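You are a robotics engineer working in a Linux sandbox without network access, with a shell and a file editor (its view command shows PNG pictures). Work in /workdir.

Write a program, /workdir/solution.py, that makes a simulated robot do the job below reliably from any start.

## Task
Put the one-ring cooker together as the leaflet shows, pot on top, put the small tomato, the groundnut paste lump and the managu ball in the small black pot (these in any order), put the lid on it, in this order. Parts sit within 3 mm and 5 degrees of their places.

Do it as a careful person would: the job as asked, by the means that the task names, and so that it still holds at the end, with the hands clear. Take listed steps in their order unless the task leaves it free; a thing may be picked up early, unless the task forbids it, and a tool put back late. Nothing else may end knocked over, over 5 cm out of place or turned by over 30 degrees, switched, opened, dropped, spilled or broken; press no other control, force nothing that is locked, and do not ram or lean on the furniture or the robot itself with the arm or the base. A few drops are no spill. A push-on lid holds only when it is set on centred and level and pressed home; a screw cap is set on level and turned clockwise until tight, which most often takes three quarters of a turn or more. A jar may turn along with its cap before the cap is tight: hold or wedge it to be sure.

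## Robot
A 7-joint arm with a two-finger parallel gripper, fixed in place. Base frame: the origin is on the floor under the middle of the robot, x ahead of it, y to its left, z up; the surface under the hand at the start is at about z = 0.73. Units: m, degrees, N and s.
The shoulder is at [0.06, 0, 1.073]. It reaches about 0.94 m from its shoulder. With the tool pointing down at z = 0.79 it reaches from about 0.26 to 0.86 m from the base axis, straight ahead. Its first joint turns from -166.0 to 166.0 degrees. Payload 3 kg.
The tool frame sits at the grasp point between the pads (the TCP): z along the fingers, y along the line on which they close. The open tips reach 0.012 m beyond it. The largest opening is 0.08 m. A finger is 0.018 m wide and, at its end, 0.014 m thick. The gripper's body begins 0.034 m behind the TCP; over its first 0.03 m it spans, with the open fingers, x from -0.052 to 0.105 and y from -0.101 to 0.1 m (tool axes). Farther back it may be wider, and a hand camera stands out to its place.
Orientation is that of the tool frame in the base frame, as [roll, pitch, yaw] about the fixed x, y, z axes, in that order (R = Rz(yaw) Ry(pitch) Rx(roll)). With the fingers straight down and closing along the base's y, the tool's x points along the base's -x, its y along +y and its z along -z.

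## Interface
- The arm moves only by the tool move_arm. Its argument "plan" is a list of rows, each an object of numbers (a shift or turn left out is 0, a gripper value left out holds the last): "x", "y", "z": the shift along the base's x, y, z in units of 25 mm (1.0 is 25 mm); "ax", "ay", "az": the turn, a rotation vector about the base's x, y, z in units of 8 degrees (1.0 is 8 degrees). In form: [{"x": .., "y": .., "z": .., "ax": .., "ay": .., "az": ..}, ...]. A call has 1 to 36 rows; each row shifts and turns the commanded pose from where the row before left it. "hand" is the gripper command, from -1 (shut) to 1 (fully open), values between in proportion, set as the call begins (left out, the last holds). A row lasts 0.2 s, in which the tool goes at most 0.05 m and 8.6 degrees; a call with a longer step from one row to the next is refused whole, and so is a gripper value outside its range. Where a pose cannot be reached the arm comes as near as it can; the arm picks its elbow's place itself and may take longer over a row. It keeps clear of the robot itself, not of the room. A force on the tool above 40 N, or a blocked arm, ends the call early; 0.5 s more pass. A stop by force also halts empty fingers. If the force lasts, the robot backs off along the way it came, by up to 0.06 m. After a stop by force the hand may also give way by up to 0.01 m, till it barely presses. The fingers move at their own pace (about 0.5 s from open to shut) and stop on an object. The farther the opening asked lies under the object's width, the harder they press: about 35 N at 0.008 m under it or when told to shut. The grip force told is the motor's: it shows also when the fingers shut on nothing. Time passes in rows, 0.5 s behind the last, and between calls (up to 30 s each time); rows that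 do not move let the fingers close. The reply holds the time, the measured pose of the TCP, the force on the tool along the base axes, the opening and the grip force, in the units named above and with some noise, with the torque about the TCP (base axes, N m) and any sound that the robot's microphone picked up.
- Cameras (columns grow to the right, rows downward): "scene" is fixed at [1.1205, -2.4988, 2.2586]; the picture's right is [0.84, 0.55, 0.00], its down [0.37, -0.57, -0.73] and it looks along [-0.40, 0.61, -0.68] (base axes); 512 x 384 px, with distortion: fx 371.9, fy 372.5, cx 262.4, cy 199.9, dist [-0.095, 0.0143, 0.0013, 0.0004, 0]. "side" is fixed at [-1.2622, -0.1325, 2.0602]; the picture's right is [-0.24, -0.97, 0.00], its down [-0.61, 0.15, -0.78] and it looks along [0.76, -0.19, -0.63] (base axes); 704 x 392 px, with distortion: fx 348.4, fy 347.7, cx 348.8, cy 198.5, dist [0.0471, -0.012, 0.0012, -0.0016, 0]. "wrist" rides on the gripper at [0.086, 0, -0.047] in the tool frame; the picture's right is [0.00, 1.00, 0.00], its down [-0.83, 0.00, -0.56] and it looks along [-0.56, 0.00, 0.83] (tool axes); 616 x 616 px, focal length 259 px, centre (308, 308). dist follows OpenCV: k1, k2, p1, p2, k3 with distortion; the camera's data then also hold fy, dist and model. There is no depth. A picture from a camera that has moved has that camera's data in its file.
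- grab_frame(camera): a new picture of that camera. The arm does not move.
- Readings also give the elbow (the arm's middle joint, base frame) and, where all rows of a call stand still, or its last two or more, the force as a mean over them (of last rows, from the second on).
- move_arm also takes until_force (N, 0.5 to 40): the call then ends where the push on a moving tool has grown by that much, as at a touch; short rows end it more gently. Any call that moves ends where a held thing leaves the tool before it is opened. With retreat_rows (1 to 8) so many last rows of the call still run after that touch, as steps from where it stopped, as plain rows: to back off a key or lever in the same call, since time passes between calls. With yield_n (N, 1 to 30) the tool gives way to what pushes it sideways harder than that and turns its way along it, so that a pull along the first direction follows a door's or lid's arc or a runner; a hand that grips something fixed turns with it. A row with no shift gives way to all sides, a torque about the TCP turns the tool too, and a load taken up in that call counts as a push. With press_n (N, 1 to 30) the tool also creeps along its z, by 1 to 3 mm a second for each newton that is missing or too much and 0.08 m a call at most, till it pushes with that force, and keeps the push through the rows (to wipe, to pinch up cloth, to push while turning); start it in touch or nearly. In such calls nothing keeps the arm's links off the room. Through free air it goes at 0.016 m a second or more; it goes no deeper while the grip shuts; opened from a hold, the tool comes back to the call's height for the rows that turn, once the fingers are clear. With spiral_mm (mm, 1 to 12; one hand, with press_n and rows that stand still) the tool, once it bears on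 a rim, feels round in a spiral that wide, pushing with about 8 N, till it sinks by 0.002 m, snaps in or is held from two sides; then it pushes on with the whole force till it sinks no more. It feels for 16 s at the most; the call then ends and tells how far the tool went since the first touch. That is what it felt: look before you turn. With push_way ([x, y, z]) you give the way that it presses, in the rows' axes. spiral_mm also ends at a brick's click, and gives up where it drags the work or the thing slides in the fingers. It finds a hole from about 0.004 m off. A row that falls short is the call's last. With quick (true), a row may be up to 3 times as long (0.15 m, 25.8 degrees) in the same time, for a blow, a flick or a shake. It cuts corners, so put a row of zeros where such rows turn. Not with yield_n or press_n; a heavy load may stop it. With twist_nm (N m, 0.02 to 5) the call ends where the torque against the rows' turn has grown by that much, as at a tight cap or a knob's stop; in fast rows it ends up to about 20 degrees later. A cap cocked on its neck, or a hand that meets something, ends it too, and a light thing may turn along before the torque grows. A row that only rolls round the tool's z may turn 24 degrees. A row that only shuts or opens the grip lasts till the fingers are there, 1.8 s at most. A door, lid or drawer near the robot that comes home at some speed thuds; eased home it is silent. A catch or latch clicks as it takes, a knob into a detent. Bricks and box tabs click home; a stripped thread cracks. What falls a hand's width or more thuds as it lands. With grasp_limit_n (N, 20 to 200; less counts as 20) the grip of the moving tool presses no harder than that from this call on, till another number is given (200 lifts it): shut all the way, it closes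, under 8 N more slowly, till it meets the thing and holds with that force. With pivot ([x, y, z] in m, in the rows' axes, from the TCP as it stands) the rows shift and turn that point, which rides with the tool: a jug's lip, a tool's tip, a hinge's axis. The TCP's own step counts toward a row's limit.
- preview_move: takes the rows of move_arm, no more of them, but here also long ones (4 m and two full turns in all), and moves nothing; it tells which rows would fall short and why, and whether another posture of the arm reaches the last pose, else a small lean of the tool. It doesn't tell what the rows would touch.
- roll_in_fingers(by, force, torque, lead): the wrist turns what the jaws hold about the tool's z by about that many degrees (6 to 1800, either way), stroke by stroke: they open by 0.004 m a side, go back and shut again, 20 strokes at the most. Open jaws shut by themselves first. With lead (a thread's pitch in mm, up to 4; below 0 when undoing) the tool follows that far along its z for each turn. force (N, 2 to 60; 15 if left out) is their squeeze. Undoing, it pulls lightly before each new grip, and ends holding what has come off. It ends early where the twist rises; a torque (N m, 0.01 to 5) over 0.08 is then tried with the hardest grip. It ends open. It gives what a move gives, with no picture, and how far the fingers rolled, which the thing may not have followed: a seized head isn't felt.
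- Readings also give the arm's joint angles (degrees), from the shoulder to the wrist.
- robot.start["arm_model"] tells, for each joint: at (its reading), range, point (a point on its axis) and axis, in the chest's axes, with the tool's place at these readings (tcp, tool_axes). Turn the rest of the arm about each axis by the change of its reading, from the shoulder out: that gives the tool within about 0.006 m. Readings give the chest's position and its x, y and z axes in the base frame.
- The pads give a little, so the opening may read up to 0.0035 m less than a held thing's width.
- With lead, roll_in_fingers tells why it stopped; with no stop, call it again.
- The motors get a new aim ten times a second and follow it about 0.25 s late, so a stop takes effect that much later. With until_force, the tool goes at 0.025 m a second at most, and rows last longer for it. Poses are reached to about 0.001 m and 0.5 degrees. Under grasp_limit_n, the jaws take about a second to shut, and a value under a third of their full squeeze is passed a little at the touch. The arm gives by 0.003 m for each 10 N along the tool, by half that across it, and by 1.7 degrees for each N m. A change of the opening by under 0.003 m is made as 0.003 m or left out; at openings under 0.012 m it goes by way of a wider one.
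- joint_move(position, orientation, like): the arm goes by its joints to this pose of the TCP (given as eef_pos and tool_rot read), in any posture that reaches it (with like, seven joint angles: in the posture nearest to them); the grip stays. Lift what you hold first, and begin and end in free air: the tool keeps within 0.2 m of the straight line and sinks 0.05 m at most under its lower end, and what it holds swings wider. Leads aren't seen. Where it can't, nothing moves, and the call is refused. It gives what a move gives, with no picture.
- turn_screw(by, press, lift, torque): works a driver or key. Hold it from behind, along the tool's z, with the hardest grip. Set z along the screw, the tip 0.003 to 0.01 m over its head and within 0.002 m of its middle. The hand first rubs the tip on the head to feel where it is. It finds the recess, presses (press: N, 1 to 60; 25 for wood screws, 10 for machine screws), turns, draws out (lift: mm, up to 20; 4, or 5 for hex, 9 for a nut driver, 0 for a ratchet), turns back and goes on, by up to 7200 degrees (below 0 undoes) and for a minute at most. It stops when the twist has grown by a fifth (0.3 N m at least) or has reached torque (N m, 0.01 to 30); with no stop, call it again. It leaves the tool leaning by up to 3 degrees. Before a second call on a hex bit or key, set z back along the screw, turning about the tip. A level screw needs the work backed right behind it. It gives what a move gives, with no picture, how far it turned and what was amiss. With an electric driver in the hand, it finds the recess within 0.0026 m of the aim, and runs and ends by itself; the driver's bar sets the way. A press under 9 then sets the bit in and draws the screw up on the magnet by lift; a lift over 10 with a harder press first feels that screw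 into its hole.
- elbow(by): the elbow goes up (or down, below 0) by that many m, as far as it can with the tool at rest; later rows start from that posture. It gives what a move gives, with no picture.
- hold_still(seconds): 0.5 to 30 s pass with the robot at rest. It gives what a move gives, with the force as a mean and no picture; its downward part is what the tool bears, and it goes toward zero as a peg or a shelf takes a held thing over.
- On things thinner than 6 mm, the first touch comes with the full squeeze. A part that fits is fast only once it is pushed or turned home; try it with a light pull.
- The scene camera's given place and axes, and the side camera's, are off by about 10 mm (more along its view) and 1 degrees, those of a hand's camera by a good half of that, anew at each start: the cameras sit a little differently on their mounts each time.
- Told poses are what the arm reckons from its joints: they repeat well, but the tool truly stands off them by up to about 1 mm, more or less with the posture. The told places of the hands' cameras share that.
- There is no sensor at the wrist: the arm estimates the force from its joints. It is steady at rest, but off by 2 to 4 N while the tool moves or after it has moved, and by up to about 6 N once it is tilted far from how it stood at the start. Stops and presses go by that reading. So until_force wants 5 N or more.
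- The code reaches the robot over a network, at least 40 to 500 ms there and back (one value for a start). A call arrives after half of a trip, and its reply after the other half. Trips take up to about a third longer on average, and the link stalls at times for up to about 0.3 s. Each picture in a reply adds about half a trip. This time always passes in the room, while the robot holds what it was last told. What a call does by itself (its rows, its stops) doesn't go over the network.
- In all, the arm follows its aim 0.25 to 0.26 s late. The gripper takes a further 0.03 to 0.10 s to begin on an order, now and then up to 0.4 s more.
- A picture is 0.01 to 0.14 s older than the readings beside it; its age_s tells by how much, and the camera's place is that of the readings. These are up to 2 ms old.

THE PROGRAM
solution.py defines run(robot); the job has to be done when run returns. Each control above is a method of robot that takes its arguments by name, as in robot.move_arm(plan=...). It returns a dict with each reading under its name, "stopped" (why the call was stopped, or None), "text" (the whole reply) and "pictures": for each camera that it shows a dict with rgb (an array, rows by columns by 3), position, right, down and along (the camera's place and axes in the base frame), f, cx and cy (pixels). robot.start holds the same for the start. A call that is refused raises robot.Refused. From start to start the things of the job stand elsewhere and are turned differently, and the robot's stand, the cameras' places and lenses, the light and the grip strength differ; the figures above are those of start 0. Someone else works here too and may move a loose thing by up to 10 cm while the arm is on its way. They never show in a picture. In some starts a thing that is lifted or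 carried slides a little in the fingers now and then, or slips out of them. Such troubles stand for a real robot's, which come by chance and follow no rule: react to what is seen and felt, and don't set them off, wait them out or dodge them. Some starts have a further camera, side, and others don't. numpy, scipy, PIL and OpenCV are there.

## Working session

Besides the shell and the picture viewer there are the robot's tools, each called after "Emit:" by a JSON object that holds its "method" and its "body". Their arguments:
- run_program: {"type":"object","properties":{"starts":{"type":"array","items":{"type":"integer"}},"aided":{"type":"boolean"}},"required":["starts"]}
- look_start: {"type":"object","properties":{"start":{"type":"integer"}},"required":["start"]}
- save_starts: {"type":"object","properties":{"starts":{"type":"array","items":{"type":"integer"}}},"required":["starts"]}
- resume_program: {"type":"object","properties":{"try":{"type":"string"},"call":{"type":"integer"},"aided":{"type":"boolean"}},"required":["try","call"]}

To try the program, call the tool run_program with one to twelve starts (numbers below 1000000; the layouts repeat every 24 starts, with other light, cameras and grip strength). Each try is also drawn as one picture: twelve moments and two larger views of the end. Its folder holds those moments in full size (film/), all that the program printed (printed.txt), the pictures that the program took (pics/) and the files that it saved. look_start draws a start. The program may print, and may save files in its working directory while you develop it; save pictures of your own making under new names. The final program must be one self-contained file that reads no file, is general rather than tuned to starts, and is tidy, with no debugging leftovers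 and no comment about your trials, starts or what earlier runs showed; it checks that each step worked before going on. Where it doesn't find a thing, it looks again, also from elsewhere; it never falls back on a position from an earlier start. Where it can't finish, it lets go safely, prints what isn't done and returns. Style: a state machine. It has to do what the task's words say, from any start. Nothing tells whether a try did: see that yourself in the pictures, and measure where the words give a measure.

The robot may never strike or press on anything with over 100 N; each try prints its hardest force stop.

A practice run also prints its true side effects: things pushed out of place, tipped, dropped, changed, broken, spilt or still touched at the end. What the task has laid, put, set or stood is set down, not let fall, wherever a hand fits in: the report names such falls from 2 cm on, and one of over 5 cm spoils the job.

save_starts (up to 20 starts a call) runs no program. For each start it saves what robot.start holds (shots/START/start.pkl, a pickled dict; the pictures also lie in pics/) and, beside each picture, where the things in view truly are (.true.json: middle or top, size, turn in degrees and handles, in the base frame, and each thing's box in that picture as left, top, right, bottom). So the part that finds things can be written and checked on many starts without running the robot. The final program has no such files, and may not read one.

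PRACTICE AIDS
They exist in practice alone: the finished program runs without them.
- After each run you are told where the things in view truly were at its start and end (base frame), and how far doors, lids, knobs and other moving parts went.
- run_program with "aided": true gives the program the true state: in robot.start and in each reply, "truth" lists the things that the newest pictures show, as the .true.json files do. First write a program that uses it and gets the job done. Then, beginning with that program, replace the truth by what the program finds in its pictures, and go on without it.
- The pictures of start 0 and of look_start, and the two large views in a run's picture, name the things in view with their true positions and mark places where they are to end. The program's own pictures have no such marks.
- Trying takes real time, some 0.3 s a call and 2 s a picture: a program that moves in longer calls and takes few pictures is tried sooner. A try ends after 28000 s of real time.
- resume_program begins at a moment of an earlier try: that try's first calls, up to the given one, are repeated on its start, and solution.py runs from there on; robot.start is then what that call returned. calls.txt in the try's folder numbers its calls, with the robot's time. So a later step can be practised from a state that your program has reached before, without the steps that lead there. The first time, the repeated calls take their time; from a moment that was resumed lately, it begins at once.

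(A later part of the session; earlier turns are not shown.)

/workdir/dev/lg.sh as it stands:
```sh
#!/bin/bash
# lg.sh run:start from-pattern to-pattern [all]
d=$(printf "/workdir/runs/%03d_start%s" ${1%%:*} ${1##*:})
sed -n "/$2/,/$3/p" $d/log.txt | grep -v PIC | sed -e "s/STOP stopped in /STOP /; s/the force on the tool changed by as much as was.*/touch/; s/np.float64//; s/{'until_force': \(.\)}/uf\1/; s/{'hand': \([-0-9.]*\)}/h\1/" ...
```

```bash
cd /workdir/dev && ./lg.sh 27:118 "== approach tomato -> GRASP" "== carry tomato" all | tail -32; echo; ./lg.sh 27:117 "== approach managu ball -> GRASP" "== carry managu" all | tail -22
```

```text
  #200 411.2s n6 h0.575 [0.5189, 0.0607, 0.8003] s22 p-0.2 r0.0 w0.063 g0.0 F[-0.2, -1.2, 1.7]    
   track tomato True [0.519, 0.0611, 0.738] y-0.0 t0.0 0.98/65 c0.76 err[0.0, 2.1, 1.2] dy-5.0 tt8
== approach tomato -> GRASP cpu0.9
  #202 414.9s n13 uf8 [0.5199, 0.0599, 0.7599] s22 p-0.2 r0.0 w0.063 g0.0 F[-0.1, 0.4, 2.7]    
  #203 416.1s n3  [0.52, 0.0601, 0.7609] s23 p0.0 r0.4 w0.063 g0.1 F[-0.2, 0.2, 1.0]    
  #204 417.6s n3 h0.225 [0.5201, 0.0601, 0.7608] s23 p0.5 r0.1 w0.049 g0.1 F[-0.2, 0.3, 0.9]    
  #205 419.0s n3 h0.353 [0.5201, 0.0601, 0.7608] s23 p0.5 r0.1 w0.054 g0.2 F[-0.2, 0.3, 0.9]    
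  #206 420.9s n6  [0.5199, 0.0609, 0.7823] s22 p-0.3 r0.0 w0.054 g0.1 F[0.5, 0.0, -0.6]    
  #207 422.1s n3 h0.178 [0.5199, 0.0609, 0.7823] s22 p-0.3 r0.0 w0.047 g0.0 F[0.4, 0.1, -0.6]    
  #208 425.4s n13 {'until_force': 14} [0.5198, 0.0609, 0.7608] s23 p-0.2 r0.0 w0.047 g0.1 F[0.3, 0.2, 2.4]    
  #209 426.6s n3 h0.329 [0.5199, 0.0609, 0.7609] s23 p-0.3 r0.0 w0.0531 g0.1 F[0.3, 0.4, 2.4]    
  #210 428.4s n6  [0.5201, 0.0601, 0.7819] s22 p0.2 r-0.3 w0.0531 g0.1 F[-0.3, 0.3, -0.9]    
  #211 429.9s n3 h0.154 [0.5201, 0.06, 0.7818] s22 p0.3 r0.0 w0.0461 g0.1 F[-0.2, 0.1, -0.4]    
  #212 433.1s n13 {'until_force': 14} [0.5202, 0.0605, 0.761] s22 p0.3 r0.0 w0.0462 g0.9 F[-0.6, 0.1, 2.1]    
  #213 435.0s n6  [0.5195, 0.0604, 0.7688] s23 p-0.1 r0.2 w0.0462 g1.0 F[-0.4, -0.1, -1.4]    
  #214 436.1s n0 {'seconds': 0.5} [0.5195, 0.0604, 0.7688] s23 p-0.1 r0.2 w0.0462 g1.2 F[-0.4, -0.1, -1.3]    
  #215 437.2s n0 {'seconds': 0.5} [0.5195, 0.0604, 0.7688] s23 p-0.1 r0.2 w0.0462 g0.5 F[-0.4, -0.2, -1.3]    
  #216 438.4s n0 {'seconds': 0.5} [0.5195, 0.0604, 0.7688] s23 p-0.1 r0.2 w0.0462 g1.1 F[-0.4, -0.2, -1.3]    
  #217 440.4s n7 uf8 [0.5197, 0.0601, 0.7602] s22 p-0.4 r-0.2 w0.0463 g0.7 F[-0.8, 0.0, 1.9]    
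  #218 441.9s n3 h0.306 [0.5198, 0.0601, 0.7601] s22 p-0.4 r-0.2 w0.0522 g0.1 F[-0.8, -0.1, 1.6]    
  #219 443.7s n6  [0.5201, 0.0604, 0.7821] s23 p0.3 r-0.0 w0.0522 g0.1 F[-0.6, -0.6, -2.0]    
  #220 445.2s n3 h0.131 [0.5201, 0.0604, 0.7821] s23 p0.3 r-0.0 w0.0452 g0.1 F[-0.6, -0.5, -2.0]    
  #221 448.4s n13 {'until_force': 14} [0.5206, 0.0611, 0.7629] s22 p-0.1 r0.2 w0.0437 g7.0 F[-0.2, 0.0, 8.0]    
  #222 450.1s n5  [0.5189, 0.06, 0.7657] s23 p0.0 r0.1 w0.0437 g6.5 F[0.6, 0.1, -1.3]    
  #223 451.2s n0 {'seconds': 0.5} [0.5189, 0.06, 0.7657] s23 p0.0 r0.1 w0.0437 g7.4 F[0.5, 0.0, -1.3]    
  #224 452.4s n0 {'seconds': 0.5} [0.5189, 0.06, 0.7657] s23 p0.0 r0.1 w0.0437 g6.7 F[0.6, 0.0, -1.2]    
  #225 453.6s n0 {'seconds': 0.5} [0.5189, 0.06, 0.7657] s23 p0.0 r0.1 w0.0437 g5.9 F[0.5, 0.1, -1.4]    
== grasp tomato -> CARRY cpu0.1
  #226 455.6s n7  [0.5194, 0.0601, 0.7858] s23 p-0.0 r0.1 w0.0437 g6.8 F[-2.0, -0.4, -2.3]    
  #227 461.2s n23  [0.7846, -0.0258, 0.9546] s-8 p-0.0 r-0.1 w0.0437 g6.9 F[-1.2, 0.6, -1.1]    
  #228 462.5s n3  [0.7857, -0.0256, 0.9323] s-8 p-0.1 r-0.1 w0.0437 g6.1 F[-0.5, -0.1, -1.4]    
== carry tomato -> LINE_UP cpu0.4

  #169 378.7s n3 h0.35 [0.4837, -0.1346, 0.7601] s18 p-0.3 r-0.2 w0.0536 g0.1 F[1.0, 1.1, -1.7]    
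  #170 380.2s n3 h0.478 [0.4837, -0.1346, 0.7601] s18 p-0.3 r-0.2 w0.0595 g0.1 F[0.9, 1.1, -1.6]    
  #171 382.0s n6  [0.4847, -0.1355, 0.7827] s18 p0.2 r0.2 w0.0595 g0.1 F[0.2, 1.2, -1.2]    
  #172 383.3s n3 h0.303 [0.4847, -0.1355, 0.7827] s18 p0.2 r0.2 w0.0525 g0.0 F[0.3, 1.2, -1.1]    
  #173 386.7s n14 {'until_force': 14} [0.4847, -0.1341, 0.7602] s18 p-0.1 r-0.1 w0.0525 g0.0 F[-1.0, 1.9, 0.0]    
  #174 388.1s n3 h0.454 [0.4847, -0.1341, 0.7602] s18 p-0.1 r-0.1 w0.0584 g0.0 F[-1.0, 1.8, 0.3]    
  #175 390.0s n6  [0.4842, -0.1344, 0.7824] s17 p-0.2 r-0.1 w0.0584 g0.0 F[0.2, 0.8, -1.1]    
  #176 391.2s n3 h0.279 [0.4842, -0.1344, 0.7824] s17 p-0.2 r-0.1 w0.0514 g0.0 F[0.1, 0.9, -1.3]    
  #177 394.4s n13 {'until_force': 14} [0.4838, -0.1347, 0.7606] s18 p0.0 r0.2 w0.0514 g0.1 F[0.6, 0.2, -0.7]    
  #178 395.9s n3 h0.431 [0.4838, -0.1347, 0.7607] s18 p0.0 r0.2 w0.0574 g0.0 F[0.7, 0.2, -0.6]    
  #179 397.7s n6  [0.4843, -0.1346, 0.7819] s18 p0.0 r0.2 w0.0574 g0.0 F[0.1, 0.3, -1.4]    
  #180 399.1s n3 h0.256 [0.4843, -0.1347, 0.7819] s18 p0.0 r0.2 w0.0504 g0.0 F[0.0, 0.3, -1.4]    
  #181 402.9s n13 {'until_force': 14} [0.4842, -0.1343, 0.7617] s17 p0.1 r-0.2 w0.0486 g7.0 F[0.4, 1.8, 2.6]    
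  #182 404.8s n6  [0.4847, -0.1347, 0.7676] s17 p0.1 r-0.2 w0.0486 g6.9 F[-0.3, 1.3, -2.5]    
  #183 405.9s n0 {'seconds': 0.5} [0.4847, -0.1346, 0.7676] s17 p0.1 r-0.2 w0.0486 g6.8 F[-0.2, 1.2, -2.5]    
  #184 407.0s n0 {'seconds': 0.5} [0.4847, -0.1346, 0.7676] s17 p0.1 r-0.2 w0.0486 g6.2 F[-0.3, 1.2, -2.6]    
  #185 408.1s n0 {'seconds': 0.5} [0.4847, -0.1346, 0.7676] s17 p0.1 r-0.2 w0.0486 g6.1 F[-0.3, 1.1, -2.5]    
== grasp managu ball -> CARRY cpu0.1
  #186 410.2s n7  [0.4851, -0.1348, 0.7876] s17 p0.1 r-0.2 w0.0486 g6.6 F[-0.3, 1.2, -2.5]    
  #187 415.3s n21  [0.7203, -0.1088, 0.9553] s-10 p0.2 r0.1 w0.0486 g6.9 F[-0.7, 0.5, -1.9]    
  #188 416.6s n3  [0.722, -0.1097, 0.9323] s-11 p-0.3 r0.1 w0.0486 g6.3 F[1.3, 0.7, -0.4]    
== carry managu ball -> LINE_UP cpu0.4
```

```bash
cd /workdir/dev && ./lg.sh 27:117 "== choose tomato" "== carry tomato" | grep -v "^  #.*h0" | cut -c1-150 | head -60
```

```text
== choose tomato -> APPROACH cpu0.0
   plan ([-11.959, 0.509, 0.761, 0.0, -0.0, -0.0], 0.0, None) cpu0.4
  #204 451.6s n6  [0.559, -0.1061, 0.8603] s12 p-0.1 r0.0 w0.0633 g0.1 F[0.4, 0.6, 0.1]    
   track tomato True [0.5581, -0.1056, 0.738] y0.0 t0.0 1.00/69 c0.78 err[-0.9, 0.4, 0.2] dy4.0 tt0
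   track tomato True [0.5586, -0.1054, 0.738] y0.0 t0.0 0.98/64 c0.78 err[-0.4, 0.6, 0.2] dy4.0 tt0
== approach tomato -> GRASP cpu0.9
  #208 457.6s n13 uf8 [0.5594, -0.1058, 0.7603] s12 p-0.1 r0.0 w0.0633 g0.1 F[0.5, 0.3, -0.6]    
  #211 462.2s n6  [0.5596, -0.1056, 0.7827] s12 p0.4 r-0.1 w0.0546 g0.0 F[-0.7, 0.2, -1.2]    
  #213 466.9s n14 {'until_force': 14} [0.5598, -0.1061, 0.7612] s12 p-0.1 r0.1 w0.0469 g0.6 F[-0.6, 0.0, -2.1]    
  #214 468.9s n6  [0.5593, -0.1059, 0.7682] s12 p-0.1 r0.1 w0.0469 g0.1 F[0.7, 0.7, -1.8]    
  #215 470.0s n0 {'seconds': 0.5} [0.5593, -0.1059, 0.7682] s12 p-0.1 r0.1 w0.0469 g0.0 F[0.8, 0.8, -1.5]    
  #216 471.1s n0 {'seconds': 0.5} [0.5593, -0.1059, 0.7682] s12 p-0.1 r0.1 w0.0469 g0.5 F[0.8, 0.8, -1.7]    
  #217 472.3s n0 {'seconds': 0.5} [0.5593, -0.1059, 0.7682] s12 p-0.1 r0.1 w0.0469 g0.1 F[0.9, 0.7, -1.6]    
  #218 474.1s n6 uf8 [0.5591, -0.1063, 0.7612] s12 p-0.1 r-0.2 w0.0469 g0.0 F[-0.1, 1.2, -0.1]    
  #220 477.4s n6  [0.5594, -0.1055, 0.7821] s12 p-0.1 r-0.2 w0.0528 g0.0 F[0.4, 0.6, -1.7]    
  #222 482.1s n13 {'until_force': 14} [0.5597, -0.1056, 0.7604] s12 p-0.0 r0.1 w0.0458 g0.1 F[0.6, 0.6, -1.2]    
  #224 485.1s n6  [0.5597, -0.1058, 0.7825] s12 p-0.0 r0.1 w0.0518 g0.1 F[0.2, 1.1, -0.7]    
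  #226 489.8s n14 {'until_force': 14} [0.5598, -0.1057, 0.7611] s12 p-0.0 r0.1 w0.0448 g0.4 F[0.4, 1.4, -1.1]    
  #228 493.1s n6  [0.5594, -0.1061, 0.7826] s12 p0.4 r-0.0 w0.0508 g0.1 F[-0.8, 1.1, -1.0]    
  #230 497.8s n14 {'until_force': 14} [0.5594, -0.1064, 0.7614] s12 p-0.0 r0.1 w0.0437 g0.0 F[0.6, 0.8, -0.6]    
  #232 501.0s n6  [0.5597, -0.1059, 0.7827] s12 p-0.1 r0.1 w0.0508 g0.0 F[0.8, 0.7, -1.4]    
  #234 505.9s n14 {'until_force': 14} [0.5597, -0.1062, 0.761] s12 p-0.1 r0.1 w0.0437 g0.2 F[0.2, 0.0, -0.4]    
  #236 509.2s n6  [0.5598, -0.1059, 0.7827] s12 p0.3 r0.0 w0.0497 g0.1 F[1.2, 1.2, -0.9]    
  #238 514.1s n14 {'until_force': 14} [0.5595, -0.1059, 0.7613] s12 p-0.2 r0.1 w0.0427 g0.0 F[0.8, 1.6, -0.7]    
  #240 517.4s n6  [0.5594, -0.1056, 0.782] s12 p-0.2 r0.1 w0.0486 g0.0 F[1.3, 1.2, -1.9]    
  #242 521.8s n13 {'until_force': 14} [0.5598, -0.1063, 0.7602] s12 p-0.3 r-0.4 w0.0416 g0.1 F[0.6, 0.1, -0.7]    
  #244 525.1s n6  [0.5589, -0.1055, 0.7827] s12 p-0.1 r0.1 w0.0479 g0.1 F[0.3, -0.1, -1.0]    
  #246 529.9s n14 {'until_force': 14} [0.5603, -0.1061, 0.761] s12 p-0.1 r0.1 w0.0409 g0.1 F[0.1, 1.0, -1.1]    
  #248 533.4s n6  [0.5595, -0.1053, 0.7822] s12 p-0.1 r0.1 w0.0469 g0.0 F[-0.2, 1.3, -0.1]    
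  #249 534.8s n3 h-0.01 [0.5595, -0.1053, 0.7822] s12 p-0.1 r0.1 w0.0399 g0.1 F[-0.2, 1.3, -0.2]    
  #250 538.1s n13 {'until_force': 14} [0.5596, -0.1068, 0.7607] s12 p-0.1 r0.1 w0.0399 g0.1 F[-0.1, 0.5, -0.1]    
  #252 541.3s n6  [0.5596, -0.1063, 0.7817] s12 p-0.1 r0.1 w0.0458 g0.1 F[0.2, -0.1, -1.6]    
  #253 542.6s n3 h-0.033 [0.5597, -0.1063, 0.7817] s12 p-0.1 r0.1 w0.0388 g0.0 F[0.4, 0.2, -1.7]    
  #254 545.8s n13 {'until_force': 14} [0.5597, -0.1062, 0.7611] s12 p-0.1 r0.1 w0.0388 g0.0 F[-0.8, 0.5, -0.7]    
== grasp tomato -> RECOVER cpu0.2
  #256 549.1s n6  [0.5597, -0.1065, 0.801] s12 p-0.2 r-0.4 w0.0626 g0.0 F[1.0, 0.1, 0.6]    
== recover tomato -> APPROACH cpu0.0
   plan ([-11.978, 0.509, 0.76, 20.0, -8.0, -0.0], 0.0, None) cpu0.5
   locate tomato True [0.5352, -0.1049, 0.738] y0.0 t0.0 1.00/73 c0.75 err[-0.8, 1.1, 1.2] dy-4.0 tt8
   track tomato True [0.5352, -0.1049, 0.738] y0.0 t0.0 1.00/73 c0.75 err[-0.8, 1.1, 1.2] dy-4.0 tt8
== approach tomato -> APPROACH cpu0.8
   plan ([-12.444, 0.487, 0.76, 30.0, 0.0, 0.0], 0.0, None) cpu0.4
   track tomato True [0.5353, -0.1049, 0.738] y-0.0 t0.0 1.00/69 c0.75 err[-0.7, 1.1, 1.2] dy-4.0 tt8
   track tomato True [0.5357, -0.1048, 0.738] y-0.0 t0.0 1.00/65 c0.76 err[-0.3, 1.2, 1.2] dy-4.0 tt8
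== approach tomato -> GRASP cpu1.0
  #263 561.1s n13 uf8 [0.5366, -0.1056, 0.7605] s42 p-0.3 r0.0 w0.0626 g0.1 F[0.4, 0.2, -0.9]    
  #266 565.9s n6  [0.5363, -0.1052, 0.7826] s43 p-0.0 r-0.2 w0.0539 g0.0 F[0.5, 0.5, -1.8]    
  #268 570.7s n14 {'until_force': 14} [0.5368, -0.1053, 0.7612] s42 p-0.0 r-0.2 w0.0473 g1.7 F[1.4, 0.8, 1.0]    
  #269 572.5s n6  [0.5369, -0.1052, 0.7677] s42 p-0.4 r0.1 w0.0473 g1.9 F[0.6, 0.3, -1.2]    
  #270 573.6s n0 {'seconds': 0.5} [0.5369, -0.1052, 0.7676] s42 p-0.4 r0.1 w0.0473 g2.1 F[0.5, 0.3, -1.2]    
  #271 574.8s n0 {'seconds': 0.5} [0.5369, -0.1052, 0.7677] s42 p-0.4 r0.1 w0.0473 g1.7 F[0.5, 0.3, -1.2]    
  #272 575.9s n0 {'seconds': 0.5} [0.5369, -0.1052, 0.7677] s42 p-0.4 r0.1 w0.0473 g1.1 F[0.6, 0.4, -1.1]    
== grasp tomato -> CARRY cpu0.0
  #273 578.0s n7  [0.5367, -0.1052, 0.7874] s42 p-0.4 r0.1 w0.0473 g2.3 F[2.0, 0.5, -2.1]    
  #274 583.2s n21  [0.785, -0.114, 0.9562] s19 p0.0 r-0.1 w0.0473 g1.7 F[0.2, 0.0, -0.4]    
  #275 584.4s n3  [0.7852, -0.1141, 0.9315] s19 p0.0 r-0.1 w0.0473 g1.8 F[-0.3, 1.0, -1.1]    
== carry tomato -> LINE_UP cpu0.4
```

```bash
cd /workdir && for s in 117 118 119; do grep -m1 -E "h.*-1.0|'hand': -1" runs/027_start$s/log.txt | cut -c1-150; done; cat > solution.py <<'EOF'
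import numpy as np
from scipy.spatial.transform import Rotation
def run(robot):
    def h(w,**k): return robot.move_arm(plan=[{}]*3,hand=float(w/40-1),**k)
    def mv(d,step,**k):
        d=np.array(d,float); n=int(np.ceil(np.linalg.norm(d)/step)); return robot.move_arm(plan=[dict(zip('xyz',map(float,d/n/25)))]*n+[{},{}],**k)
    r=h(70); y=Rotation.from_euler('xyz',r['tool_rot'],degrees=True).as_matrix()[:,1]; p0=np.array(r['eef_pos'])
    o=[]
    for off in (16,18,20,24,30):
        r=mv([0,0,35-(r['eef_pos'][2]-p0[2])*1000],10); r=mv((p0-r['eef_pos'])*[1000,1000,0]+y*off,10)
        r=mv([0,0,-40],2,until_force=20); o.append(f"{off}: z{(r['eef_pos'][2]-p0[2])*1000:.1f} {r['force']} {r['stopped']}")
    print('\n'.join(o)); mv([0,0,50],10)
EOF
```

```text
  #25 66.5s n3 {'hand': -1.0} [0.7474, 0.1023, 0.7492] s132 p0.1 r-0.3 w0.0567 g38.4 F[-0.6, 0.1, 0.4]    
  #26 66.4s n3 {'hand': -1.0} [0.8021, 0.1713, 0.754] s97 p28.6 r3.2 w0.0568 g35.5 F[3.1, -0.3, -0.2]    
  #25 60.1s n3 {'hand': -1.0} [0.4901, 0.382, 0.7486] s-11 p0.1 r-0.0 w0.0574 g33.7 F[-0.3, -1.7, 0.5]    
```

Emit:
{"method": "resume_program", "body": {"try": "027_start115", "call": 219}}

```text
start 115: the program ran to its end; ended at 607 s after 17 calls; force stops 0; side effects: mg paste broken; picture: runs/039_start115/film.png
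truly, at the start (base frame, m): burner crown middle [0.499, 0.651, 0.74], turned 138.0 degrees; little burner cap middle [0.402, 0.739, 0.737], turned -176.0 degrees; square pan support middle [0.295, 0.546, 0.753], turned -52.0 degrees; small black pot middle [0.657, 0.203, 0.769], turned -148.0 degrees; small tomato middle [0.445, 0.242, 0.757], turned -130.0 degrees; groundnut paste lump middle [0.365, 0.38, 0.755], turned 120.0 degrees; managu ball middle [0.405, 0.31, 0.758], turned 120.0 degrees; steel pot lid middle [0.817, 0.376, 0.75], turned -51.0 degrees
truly, at the end (base frame, m): burner crown middle [0.615, 0.516, 0.802], turned -165.0 degrees; little burner cap middle [0.616, 0.516, 0.813], turned -179.0 degrees; square pan support middle [0.616, 0.516, 0.811], turned -45.0 degrees; small black pot middle [0.615, 0.516, 0.873], turned -45.0 degrees; groundnut paste lump middle [0.365, 0.398, 0.752], turned 124.0 degrees; managu ball middle [0.643, 0.507, 0.858], turned 129.0 degrees; steel pot lid middle [0.817, 0.376, 0.75], turned -51.0 degrees; prep board middle [0.405, 0.311, 0.734], turned 120.0 degrees; one-ring cooker middle [0.614, 0.515, 0.769], turned -45.0 degrees; upper burr middle [0.177, 0.693, 0.74], turned -45.0 degrees; crank grip middle [0.258, 0.739, 0.758], turned -45.0 degrees; spindle cap middle [0.317, 0.786, 0.74], turned -45.0 degrees; spacer collar middle [0.212, 0.785, 0.745], turned -45.0 degrees; lower burr middle [0.113, 0.757, 0.737], turned -45.0 degrees; mill thumb nut middle [0.271, 0.832, 0.739], turned -45.0 degrees
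16: z-4.9 [0.0, 0.0, -1.9] None
18: z-5.1 [-0.8, -1.0, 0.8] None
20: z-5.1 [-0.6, 0.6, -0.7] None
24: z-5.4 [-0.1, 1.0, -0.5] None
30: z7.6 [-0.3, -0.4, -0.7] stopped in row 20: the force on the tool changed by as much as was asked; the commanded pose now lies on the row's line, as far along as the tool got
```

Emit:
{"method": "resume_program", "body": {"try": "027_start98", "call": 167}}

```text
start 98: the program ran to its end; ended at 393 s after 17 calls; force stops 0; side effects: none; picture: runs/040_start98/film.png
truly, at the start (base frame, m): burner crown middle [0.784, 0.22, 0.74], turned 37.0 degrees; little burner cap middle [0.877, 0.307, 0.737], turned -13.0 degrees; square pan support middle [0.61, 0.265, 0.753], turned 0.0 degrees; small black pot middle [0.589, -0.257, 0.769], turned -176.0 degrees; small tomato middle [0.556, 0.122, 0.757], turned 25.0 degrees; pot top [0.589, -0.257, 0.734], turned -176.0 degrees; groundnut paste lump middle [0.571, -0.037, 0.755], turned -85.0 degrees; managu ball middle [0.563, 0.043, 0.758], turned -85.0 degrees; steel pot lid middle [0.805, -0.252, 0.75], turned -90.0 degrees; prep board middle [0.563, 0.042, 0.734], turned -85.0 degrees; one-ring cooker middle [0.748, -0.02, 0.769], turned -90.0 degrees
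truly, at the end (base frame, m): square pan support middle [0.749, -0.02, 0.811], turned 0.0 degrees; small black pot middle [0.75, -0.02, 0.873], turned -90.0 degrees; small tomato middle [0.559, 0.142, 0.757], turned 17.0 degrees; pot top [0.75, -0.02, 0.838], turned -90.0 degrees; groundnut paste lump middle [0.571, -0.036, 0.755], turned -85.0 degrees; managu ball middle [0.734, 0.007, 0.858], turned -97.0 degrees; steel pot lid middle [0.805, -0.252, 0.75], turned -90.0 degrees; prep board middle [0.564, 0.043, 0.734], turned -85.0 degrees; crank grip middle [0.655, 0.39, 0.758], turned -90.0 degrees; one-ring cooker middle [0.748, -0.02, 0.769], turned -90.0 degrees; upper burr middle [0.565, 0.415, 0.74], turned -90.0 degrees; spindle cap middle [0.73, 0.382, 0.74], turned -90.0 degrees; spacer collar middle [0.655, 0.455, 0.745], turned -90.0 degrees; mill thumb nut middle [0.73, 0.447, 0.739], turned -90.0 degrees; lower burr middle [0.565, 0.505, 0.737], turned -90.0 degrees; feed worm middle [0.655, 0.518, 0.747], turned -90.0 degrees
16: z-4.7 [0.4, 1.0, 0.5] None
18: z-5.4 [1.9, 0.9, 0.7] None
20: z-4.7 [0.5, -0.2, 2.0] None
24: z-5.2 [1.9, 0.7, 1.1] None
30: z-4.9 [1.2, 0.6, 0.7] None
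```

```bash
cd /workdir && cat > solution.py <<'EOF'
import numpy as np
from scipy.spatial.transform import Rotation
def run(robot):
    def h(w,**k): return robot.move_arm(plan=[{}]*3,hand=float(w/40-1),**k)
    def mv(d,step,**k):
        d=np.array(d,float); n=int(np.ceil(np.linalg.norm(d)/step)); return robot.move_arm(plan=[dict(zip('xyz',map(float,d/n/25)))]*n+[{},{}],**k)
    r=h(49); R=Rotation.from_euler('xyz',r['tool_rot'],degrees=True).as_matrix(); p0=np.array(r['eef_pos'])
    for w in (47.1,46.2,45.2):
        h(54); r=mv([0,0,18],10); h(w); o=[]
        for i in range(9):
            r=mv([0,0,-2],2); F=R.T@r['force']; d=R.T@(r['eef_pos']-p0)*1000
            o.append(f"z{-d[2]:.0f} y{d[1]:.1f} w{r['opening']*1000:.1f}/{r['finger_force']} F{F[1]:.0f},{-F[2]:.0f}")
        print(w,' | '.join(o))
    h(60); mv([0,0,50],10)
EOF
```

```text
(no output)
```

Emit:
{"method": "resume_program", "body": {"try": "027_start108", "call": 139}}

```text
start 108: the program ran to its end; ended at 343 s after 39 calls; force stops 0; side effects: none; picture: runs/041_start108/film.png
truly, at the start (base frame, m): burner crown middle [0.665, -0.447, 0.74], turned -179.0 degrees; little burner cap middle [0.822, -0.42, 0.737], turned 158.0 degrees; square pan support middle [0.446, -0.191, 0.753], turned 138.0 degrees; small black pot middle [0.194, -0.592, 0.769], turned 163.0 degrees; small tomato middle [0.261, -0.271, 0.757], turned 31.0 degrees; pot top [0.194, -0.592, 0.734], turned 163.0 degrees; groundnut paste lump middle [0.292, -0.428, 0.755], turned -79.0 degrees; managu ball middle [0.277, -0.349, 0.758], turned -79.0 degrees; steel pot lid middle [0.391, -0.747, 0.75], turned -135.0 degrees; prep board middle [0.277, -0.35, 0.734], turned -79.0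 degrees
truly, at the end (base frame, m): burner crown middle [0.516, -0.545, 0.802], turned -134.0 degrees; square pan support middle [0.516, -0.545, 0.811], turned 135.0 degrees; small black pot middle [0.517, -0.545, 0.873], turned -135.0 degrees; small tomato middle [0.258, -0.271, 0.756], turned 28.0 degrees; groundnut paste lump middle [0.292, -0.428, 0.755], turned -79.0 degrees; steel pot lid middle [0.391, -0.747, 0.75], turned -135.0 degrees; prep board middle [0.277, -0.35, 0.734], turned -79.0 degrees; one-ring cooker middle [0.515, -0.543, 0.769], turned -135.0 degrees
47.1 z16 y0.0 w47.3/0.1 F-0,0 | z14 y0.1 w47.5/0.3 F0,0 | z12 y0.0 w47.5/0.7 F1,0 | z10 y-0.1 w47.0/0.0 F1,-0 | z8 y0.1 w47.5/1.1 F0,0 | z6 y0.2 w47.5/0.8 F0,1 | z4 y0.3 w47.5/1.4 F1,2 | z3 y0.3 w47.5/1.4 F-0,2 | z1 y0.1 w47.5/1.1 F-3,2
46.2 z16 y0.2 w46.5/0.1 F-1,1 | z14 y-0.1 w46.2/0.5 F-1,1 | z13 y0.1 w46.7/0.8 F-1,3 | z11 y-0.1 w46.7/1.3 F-1,3 | z8 y0.1 w47.0/1.5 F-0,2 | z7 y0.2 w47.0/1.6 F0,4 | z5 y0.2 w47.0/1.6 F1,4 | z2 y0.5 w47.0/1.7 F1,1 | z1 y0.5 w47.0/2.3 F-0,3
45.2 z17 y0.4 w45.5/1.5 F-1,2 | z16 y-0.3 w45.7/1.5 F-2,4 | z14 y-0.1 w46.2/2.8 F-1,6 | z11 y0.2 w46.2/2.9 F1,5 | z9 y0.7 w46.2/3.2 F2,7 | z7 y0.7 w46.5/3.0 F2,5 | z6 y0.8 w46.5/3.4 F1,5 | z3 y0.3 w46.5/4.0 F1,3 | z1 y0.4 w46.5/3.5 F-1,4
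```

Emit:
{"method": "resume_program", "body": {"try": "027_start108", "call": 198}}

```text
start 108: the program ran to its end; ended at 449 s after 39 calls; force stops 0; side effects: none; picture: runs/042_start108/film.png
truly, at the start (base frame, m): burner crown middle [0.665, -0.447, 0.74], turned -179.0 degrees; little burner cap middle [0.822, -0.42, 0.737], turned 158.0 degrees; square pan support middle [0.446, -0.191, 0.753], turned 138.0 degrees; small black pot middle [0.194, -0.592, 0.769], turned 163.0 degrees; small tomato middle [0.261, -0.271, 0.757], turned 31.0 degrees; pot top [0.194, -0.592, 0.734], turned 163.0 degrees; groundnut paste lump middle [0.292, -0.428, 0.755], turned -79.0 degrees; managu ball middle [0.277, -0.349, 0.758], turned -79.0 degrees; steel pot lid middle [0.391, -0.747, 0.75], turned -135.0 degrees; prep board middle [0.277, -0.35, 0.734], turned -79.0 degrees
truly, at the end (base frame, m): burner crown middle [0.516, -0.545, 0.802], turned -134.0 degrees; square pan support middle [0.516, -0.545, 0.811], turned 135.0 degrees; small black pot middle [0.517, -0.545, 0.873], turned -135.0 degrees; small tomato middle [0.543, -0.531, 0.857], turned 11.0 degrees; groundnut paste lump middle [0.292, -0.427, 0.755], turned -78.0 degrees; steel pot lid middle [0.391, -0.747, 0.75], turned -135.0 degrees; prep board middle [0.277, -0.35, 0.734], turned -79.0 degrees; one-ring cooker middle [0.515, -0.543, 0.769], turned -135.0 degrees
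47.1 z15 y0.2 w47.3/0.1 F-0,-1 | z13 y0.4 w47.3/0.1 F-0,-0 | z11 y0.2 w47.5/0.5 F-1,2 | z9 y0.3 w47.5/0.1 F-0,3 | z8 y0.3 w47.3/0.7 F0,1 | z7 y-0.1 w47.8/1.1 F-1,4 | z4 y0.3 w47.8/1.6 F1,4 | z3 y0.3 w47.5/1.5 F0,3 | z1 y0.2 w47.8/1.4 F1,3
46.2 z16 y0.6 w46.7/0.1 F-2,1 | z13 y0.4 w46.7/0.1 F-1,1 | z11 y0.3 w46.7/0.2 F-1,2 | z9 y0.2 w46.0/0.9 F-1,1 | z9 y-0.1 w46.5/1.0 F-1,3 | z7 y-0.3 w46.5/1.5 F-1,5 | z5 y-0.0 w47.0/2.2 F-0,7 | z2 y0.3 w46.5/1.5 F1,5 | z0 y0.6 w46.5/2.1 F1,5
45.2 z16 y-0.1 w45.5/0.0 F-1,1 | z14 y-0.1 w45.5/0.1 F-1,2 | z12 y-0.1 w45.7/0.3 F-1,2 | z10 y0.3 w45.7/0.3 F-0,2 | z7 y0.1 w45.2/1.1 F-1,-2 | z7 y-0.6 w46.0/1.9 F-2,1 | z6 y-0.8 w46.2/2.6 F-3,5 | z3 y-0.3 w46.0/1.8 F-1,4 | z0 y0.4 w46.0/2.5 F-1,3
```

```bash
cd /workdir && cat > solution.py <<'EOF'
import numpy as np
from scipy.spatial.transform import Rotation
def run(robot):
    def h(w,**k): return robot.move_arm(plan=[{}]*3,hand=float(w/40-1),**k)
    def mv(d,step,**k):
        d=np.array(d,float); n=int(np.ceil(np.linalg.norm(d)/step)); return robot.move_arm(plan=[dict(zip('xyz',map(float,d/n/25)))]*n+[{},{}],**k)
    r=h(49); R=Rotation.from_euler('xyz',r['tool_rot'],degrees=True).as_matrix(); p0=np.array(r['eef_pos'])
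    for step in (2,1,0.6,2,1,0.6):
        o=[]
        for i in range(5):
            h(54); r=mv((p0-r['eef_pos'])*1000+[0,0,20],10); h(46.2)
            r=mv((p0-r['eef_pos'])*1000,step,until_force=9); F=R.T@r['force']; d=R.T@(r['eef_pos']-p0)*1000
            o.append(f"z{-d[2]:.0f} w{r['opening']*1000:.1f}/{r['finger_force']} F{-F[2]:.0f}"+('!' if r['stopped'] else ''))
        print(step,' | '.join(o))
    h(60); mv([0,0,50],10)
EOF
```

```text
(no output)
```

Emit:
{"method": "resume_program", "body": {"try": "027_start108", "call": 139}}

```text
start 108: the program ran to its end; ended at 562 s after 123 calls; force stops 0; side effects: none; picture: runs/043_start108/film.png
truly, at the start (base frame, m): burner crown middle [0.665, -0.447, 0.74], turned -179.0 degrees; little burner cap middle [0.822, -0.42, 0.737], turned 158.0 degrees; square pan support middle [0.446, -0.191, 0.753], turned 138.0 degrees; small black pot middle [0.194, -0.592, 0.769], turned 163.0 degrees; small tomato middle [0.261, -0.271, 0.757], turned 31.0 degrees; pot top [0.194, -0.592, 0.734], turned 163.0 degrees; groundnut paste lump middle [0.292, -0.428, 0.755], turned -79.0 degrees; managu ball middle [0.277, -0.349, 0.758], turned -79.0 degrees; steel pot lid middle [0.391, -0.747, 0.75], turned -135.0 degrees; prep board middle [0.277, -0.35, 0.734], turned -79.0 degrees
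truly, at the end (base frame, m): burner crown middle [0.516, -0.545, 0.802], turned -134.0 degrees; square pan support middle [0.516, -0.545, 0.811], turned 135.0 degrees; small black pot middle [0.517, -0.545, 0.873], turned -135.0 degrees; small tomato middle [0.247, -0.271, 0.757], turned 21.0 degrees; groundnut paste lump middle [0.292, -0.43, 0.755], turned -78.0 degrees; steel pot lid middle [0.391, -0.747, 0.75], turned -135.0 degrees; prep board middle [0.276, -0.352, 0.734], turned -79.0 degrees; one-ring cooker middle [0.515, -0.543, 0.769], turned -135.0 degrees
2 z0 w47.0/1.2 F3 | z1 w47.0/2.1 F4 | z1 w47.0/2.4 F5 | z1 w47.0/2.0 F5 | z-0 w47.0/1.9 F4
1 z-0 w46.7/1.9 F1 | z0 w46.5/2.5 F4 | z14 w45.0/2.5 F3! | z0 w46.7/1.1 F-0 | z16 w44.5/2.2 F2!
0.6 z14 w44.5/3.8 F1! | z-0 w46.7/0.8 F1 | z16 w46.2/0.0 F-1! | z-0 w46.7/1.6 F2 | z1 w46.5/2.3 F4
2 z1 w46.7/1.7 F4 | z0 w46.5/1.8 F2 | z10 w46.5/0.0 F0! | z9 w46.2/0.1 F1! | z1 w46.5/0.4 F1
1 z-2 w46.5/0.2 F2 | z-1 w46.5/0.0 F1 | z-0 w46.5/0.0 F1 | z-1 w46.5/0.1 F1 | z-1 w46.5/0.0 F3
0.6 z1 w46.5/0.0 F2 | z0 w46.5/0.2 F2 | z1 w46.5/0.1 F1 | z1 w46.5/0.0 F1 | z0 w46.5/0.1 F0
```

Emit:
{"method": "resume_program", "body": {"try": "027_start108", "call": 198}}

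```text
start 108: the program ran to its end; ended at 646 s after 123 calls; force stops 0; side effects: none; picture: runs/044_start108/film.png
truly, at the start (base frame, m): burner crown middle [0.665, -0.447, 0.74], turned -179.0 degrees; little burner cap middle [0.822, -0.42, 0.737], turned 158.0 degrees; square pan support middle [0.446, -0.191, 0.753], turned 138.0 degrees; small black pot middle [0.194, -0.592, 0.769], turned 163.0 degrees; small tomato middle [0.261, -0.271, 0.757], turned 31.0 degrees; pot top [0.194, -0.592, 0.734], turned 163.0 degrees; groundnut paste lump middle [0.292, -0.428, 0.755], turned -79.0 degrees; managu ball middle [0.277, -0.349, 0.758], turned -79.0 degrees; steel pot lid middle [0.391, -0.747, 0.75], turned -135.0 degrees; prep board middle [0.277, -0.35, 0.734], turned -79.0 degrees
truly, at the end (base frame, m): burner crown middle [0.516, -0.545, 0.802], turned -134.0 degrees; square pan support middle [0.516, -0.545, 0.811], turned 135.0 degrees; small black pot middle [0.517, -0.545, 0.873], turned -135.0 degrees; groundnut paste lump middle [0.3, -0.428, 0.755], turned -86.0 degrees; steel pot lid middle [0.391, -0.747, 0.75], turned -135.0 degrees; prep board middle [0.278, -0.358, 0.734], turned -79.0 degrees; one-ring cooker middle [0.515, -0.543, 0.769], turned -135.0 degrees
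2 z10 w46.5/0.4 F0! | z10 w55.5/1.6 F1! | z7 w49.8/1.1 F1! | z10 w46.5/0.0 F2! | z11 w41.0/9.6 F6!
1 z9 w46.5/0.1 F1! | z8 w46.0/0.1 F0! | z9 w46.2/0.4 F2! | z9 w46.5/0.4 F2! | z8 w46.7/1.1 F1!
0.6 z6 w46.5/2.0 F3! | z10 w46.5/1.0 F4! | z8 w46.2/0.8 F3! | z7 w46.5/1.0 F4! | z-0 w46.7/1.1 F2
2 z9 w42.0/12.0 F2! | z9 w46.0/0.8 F0! | z8 w46.5/1.2 F3! | z7 w46.7/0.2 F2! | z10 w46.0/0.6 F3!
1 z8 w46.2/1.1 F2! | z9 w46.2/0.1 F-0! | z8 w46.5/0.1 F3! | z9 w46.5/0.2 F-0! | z7 w46.5/0.6 F-0!
0.6 z9 w46.2/0.9 F4! | z10 w46.2/0.8 F2! | z7 w46.7/1.0 F4! | z0 w46.2/0.8 F3 | z8 w46.5/0.3 F1!
```

```bash
cd /workdir && cat > solution.py <<'EOF'
import numpy as np
from scipy.spatial.transform import Rotation
def run(robot):
    def h(w,**k): return robot.move_arm(plan=[{}]*3,hand=float(w/40-1),**k)
    def mv(d,step,**k):
        d=np.array(d,float); n=int(np.ceil(np.linalg.norm(d)/step)); return robot.move_arm(plan=[dict(zip('xyz',map(float,d/n/25)))]*n+[{},{}],**k)
    r=robot.hold_still(seconds=0.5); w0=r['opening']*1000
    w=51.5 if w0>64.5 else 47.5
    r=h(w+2); R=Rotation.from_euler('xyz',r['tool_rot'],degrees=True).as_matrix(); p0=np.array(r['eef_pos'])
    for mode in ('slow','cont','uf','slow','cont','uf'):
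        o=[]
        for i in range(8):
            h(w+8); r=mv((p0-r['eef_pos'])*1000+[0,0,18],10); h(w); rs=[]
            if mode=='slow':
                for k in range(6): r=mv([0,0,-3],1.5); rs.append(r)
            else:
                r=mv((p0-r['eef_pos'])*1000,2,**({'until_force':14} if mode=='uf' else {})); rs.append(r)
            bad=[f"[z{(a['eef_pos'][2]-p0[2])*1000:.0f} {a['opening']*1000:.1f}/{a['finger_force']} F{a['force'][2]:.0f} {(a['stopped'] or '')[15:50]}]" for a in rs if a['stopped'] or not -0.8<a['opening']*1000-w<2 or a['finger_force']>6]
            o.append(f"{w:.0f}:{r['finger_force']}/F{max(a['force'][2] for a in rs):.0f}"+''.join(bad))
            if r['finger_force']<1.0 and not bad: w-=0.94
        print(mode,' '.join(o))
    h(60); mv([0,0,50],10)
EOF
```

```text
(no output)
```

Emit:
{"method": "resume_program", "body": {"try": "027_start115", "call": 219}}

```text
start 115: the program ran to its end; ended at 1108 s after 276 calls; force stops 1, the hardest at 40 N; side effects: none; picture: runs/045_start115/film.png
truly, at the start (base frame, m): burner crown middle [0.499, 0.651, 0.74], turned 138.0 degrees; little burner cap middle [0.402, 0.739, 0.737], turned -176.0 degrees; square pan support middle [0.295, 0.546, 0.753], turned -52.0 degrees; small black pot middle [0.657, 0.203, 0.769], turned -148.0 degrees; small tomato middle [0.445, 0.242, 0.757], turned -130.0 degrees; groundnut paste lump middle [0.365, 0.38, 0.755], turned 120.0 degrees; managu ball middle [0.405, 0.31, 0.758], turned 120.0 degrees; steel pot lid middle [0.817, 0.376, 0.75], turned -51.0 degrees
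truly, at the end (base frame, m): burner crown middle [0.615, 0.516, 0.802], turned -165.0 degrees; little burner cap middle [0.616, 0.516, 0.813], turned -179.0 degrees; square pan support middle [0.616, 0.516, 0.811], turned -45.0 degrees; small black pot middle [0.615, 0.516, 0.873], turned -45.0 degrees; groundnut paste lump middle [0.395, 0.38, 0.755], turned 136.0 degrees; managu ball middle [0.643, 0.507, 0.858], turned 129.0 degrees; steel pot lid middle [0.817, 0.376, 0.75], turned -51.0 degrees; prep board middle [0.407, 0.315, 0.734], turned 120.0 degrees; one-ring cooker middle [0.614, 0.515, 0.769], turned -45.0 degrees; upper burr middle [0.177, 0.693, 0.74], turned -45.0 degrees; crank grip middle [0.258, 0.739, 0.758], turned -45.0 degrees; spindle cap middle [0.317, 0.786, 0.74], turned -45.0 degrees; spacer collar middle [0.212, 0.785, 0.745], turned -45.0 degrees
slow 48:1.6/F5 48:1.2/F6 48:0.3/F0 47:0.9/F3 46:1.3/F3 46:1.2/F4 46:1.4/F4 46:1.3/F3
cont 46:1.7/F2 46:0.4/F0 45:2.1/F2 45:1.2/F1 45:1.1/F-1 45:1.9/F1 45:1.0/F0 45:0.5/F1
uf 44:1.6/F-0 44:1.0/F-0[z4 44.1/1.0 F-0 11: the force on the tool changed b] 44:0.1/F-1 43:3.1/F5 43:0.0/F0[z13 42.8/0.0 F0 4: the force on the tool passed its] 43:2.0/F1 43:2.0/F0[z6 43.2/2.0 F0 10: the force on the tool changed b] 43:5.7/F7
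slow 43:0.1/F0 42:0.1/F-2 41:0.0/F-0 40:0.1/F-0 39:0.1/F-0 38:0.0/F0 37:0.0/F0 36:0.1/F0
cont 35:0.0/F-0 34:0.1/F-1 33:0.0/F-1 32:0.0/F-1 32:0.1/F-1 31:0.1/F-2 30:0.1/F-0 29:0.0/F-1
uf 28:0.1/F-2 27:0.1/F-1 26:0.2/F-1 25:0.0/F-1 24:0.0/F-1 23:0.1/F-1 22:0.0/F-1 21:0.0/F-1
```

Emit:
{"method": "resume_program", "body": {"try": "027_start98", "call": 167}}

```text
start 98: the program ran to its end; ended at 789 s after 276 calls; force stops 0; side effects: mg tomato broken; picture: runs/046_start98/film.png
truly, at the start (base frame, m): burner crown middle [0.784, 0.22, 0.74], turned 37.0 degrees; little burner cap middle [0.877, 0.307, 0.737], turned -13.0 degrees; square pan support middle [0.61, 0.265, 0.753], turned 0.0 degrees; small black pot middle [0.589, -0.257, 0.769], turned -176.0 degrees; small tomato middle [0.556, 0.122, 0.757], turned 25.0 degrees; pot top [0.589, -0.257, 0.734], turned -176.0 degrees; groundnut paste lump middle [0.571, -0.037, 0.755], turned -85.0 degrees; managu ball middle [0.563, 0.043, 0.758], turned -85.0 degrees; steel pot lid middle [0.805, -0.252, 0.75], turned -90.0 degrees; prep board middle [0.563, 0.042, 0.734], turned -85.0 degrees; one-ring cooker middle [0.748, -0.02, 0.769], turned -90.0 degrees
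truly, at the end (base frame, m): burner crown middle [0.751, -0.02, 0.802], turned 60.0 degrees; square pan support middle [0.749, -0.02, 0.811], turned 0.0 degrees; small black pot middle [0.75, -0.02, 0.873], turned -90.0 degrees; small tomato middle [0.554, 0.121, 0.756], turned 21.0 degrees; pot top [0.75, -0.02, 0.838], turned -90.0 degrees; groundnut paste lump middle [0.571, -0.042, 0.755], turned -84.0 degrees; managu ball middle [0.734, 0.007, 0.858], turned -97.0 degrees; steel pot lid middle [0.805, -0.252, 0.75], turned -90.0 degrees; prep board middle [0.565, 0.039, 0.734], turned -85.0 degrees; one-ring cooker middle [0.748, -0.02, 0.769], turned -90.0 degrees; crank grip middle [0.655, 0.39, 0.758], turned -90.0 degrees; upper burr middle [0.565, 0.415, 0.74], turned -90.0 degrees; spindle cap middle [0.73, 0.382, 0.74], turned -90.0 degrees; spacer collar middle [0.655, 0.455, 0.745], turned -90.0 degrees; mill thumb nut middle [0.73, 0.447, 0.739], turned -90.0 degrees; lower burr middle [0.565, 0.505, 0.737], turned -90.0 degrees
slow 48:0.9/F1 47:1.4/F2 47:1.0/F2 47:0.1/F2 46:0.0/F1 45:0.0/F3[z13 42.9/6.5 F3 ] 45:0.0/F1 44:0.0/F2
cont 43:0.6/F1 42:1.5/F1 42:0.1/F0 41:0.9/F2 40:2.2/F3 40:2.1/F1 40:1.9/F2 40:3.1/F2
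uf 40:1.5/F-0[z13 40.0/1.5 F-0 6: the force on the tool changed by] 40:1.6/F1 40:2.4/F1 40:1.0/F2 40:2.4/F1 40:2.0/F1 40:1.2/F0 40:0.7/F1
slow 39:3.3/F3 39:3.2/F8 39:3.0/F8 39:6.1/F5[z17 36.5/3.7 F5 ][z7 38.6/6.2 F4 ][z4 38.6/6.2 F4 ][z1 38.9/6.1 F4 ] 39:3.4/F6 39:2.8/F6[z16 36.5/3.5 F6 ] 39:2.3/F3 39:3.2/F8
cont 39:2.9/F2 39:0.4/F0 38:2.8/F0 38:3.1/F2 38:0.2/F-0 37:2.7/F2 37:3.9/F2 37:3.3/F3
uf 37:3.2/F1[z14 37.7/3.2 F1 6: the force on the tool changed by] 37:2.8/F3 37:3.6/F2 37:3.2/F2 37:3.8/F1 37:3.5/F1[z14 38.0/3.5 F1 7: the force on the tool changed by] 37:3.6/F2 37:3.1/F4
```

Emit:
{"method": "resume_program", "body": {"try": "027_start115", "call": 147}}

```text
start 115: the program ran to its end; ended at 928 s after 276 calls; force stops 0; side effects: mg greens broken; picture: runs/047_start115/film.png
truly, at the start (base frame, m): burner crown middle [0.499, 0.651, 0.74], turned 138.0 degrees; little burner cap middle [0.402, 0.739, 0.737], turned -176.0 degrees; square pan support middle [0.295, 0.546, 0.753], turned -52.0 degrees; small black pot middle [0.657, 0.203, 0.769], turned -148.0 degrees; small tomato middle [0.445, 0.242, 0.757], turned -130.0 degrees; groundnut paste lump middle [0.365, 0.38, 0.755], turned 120.0 degrees; managu ball middle [0.405, 0.31, 0.758], turned 120.0 degrees; steel pot lid middle [0.817, 0.376, 0.75], turned -51.0 degrees
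truly, at the end (base frame, m): square pan support middle [0.616, 0.516, 0.811], turned -45.0 degrees; small black pot middle [0.615, 0.516, 0.873], turned -45.0 degrees; small tomato middle [0.448, 0.245, 0.756], turned -130.0 degrees; groundnut paste lump middle [0.367, 0.382, 0.755], turned 120.0 degrees; managu ball middle [0.38, 0.328, 0.758], turned 122.0 degrees; steel pot lid middle [0.817, 0.376, 0.75], turned -51.0 degrees; prep board middle [0.406, 0.313, 0.734], turned 120.0 degrees; one-ring cooker middle [0.614, 0.515, 0.769], turned -45.0 degrees
slow 48:2.8/F4 48:3.4/F4 48:4.4/F5 48:3.5/F5 48:4.2/F4 48:3.0/F5 48:2.2/F3 48:2.0/F-0
cont 48:0.1/F-2 47:2.7/F-1 47:0.0/F-2 46:2.3/F4 46:3.0/F4 46:3.1/F4 46:3.4/F4 46:7.0/F11[z5 44.8/7.0 F11 ]
uf 46:6.9/F-0[z9 43.9/6.9 F-0 6: the force on the tool changed by] 46:0.1/F-1[z8 45.4/0.1 F-1 8: the force on the tool changed by] 46:3.0/F4 46:0.2/F-1 45:2.8/F4 45:3.6/F6 45:2.7/F2 45:0.4/F-2[z7 44.8/0.4 F-2 9: the force on the tool changed by]
slow 45:3.6/F5 45:3.2/F4 45:1.8/F2 45:0.0/F0 44:0.0/F-2 43:0.1/F0 42:0.0/F-0 41:0.1/F-0
cont 40:0.1/F-1 39:0.0/F-0 38:0.1/F0 37:0.0/F-1 36:0.2/F-1 35:0.0/F-0 34:0.0/F-1 33:0.0/F-1
uf 32:0.0/F-0 32:0.0/F-0 31:0.1/F-0 30:0.0/F-1 29:0.0/F-1 28:0.2/F1 27:0.1/F-2 26:0.0/F-1
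```

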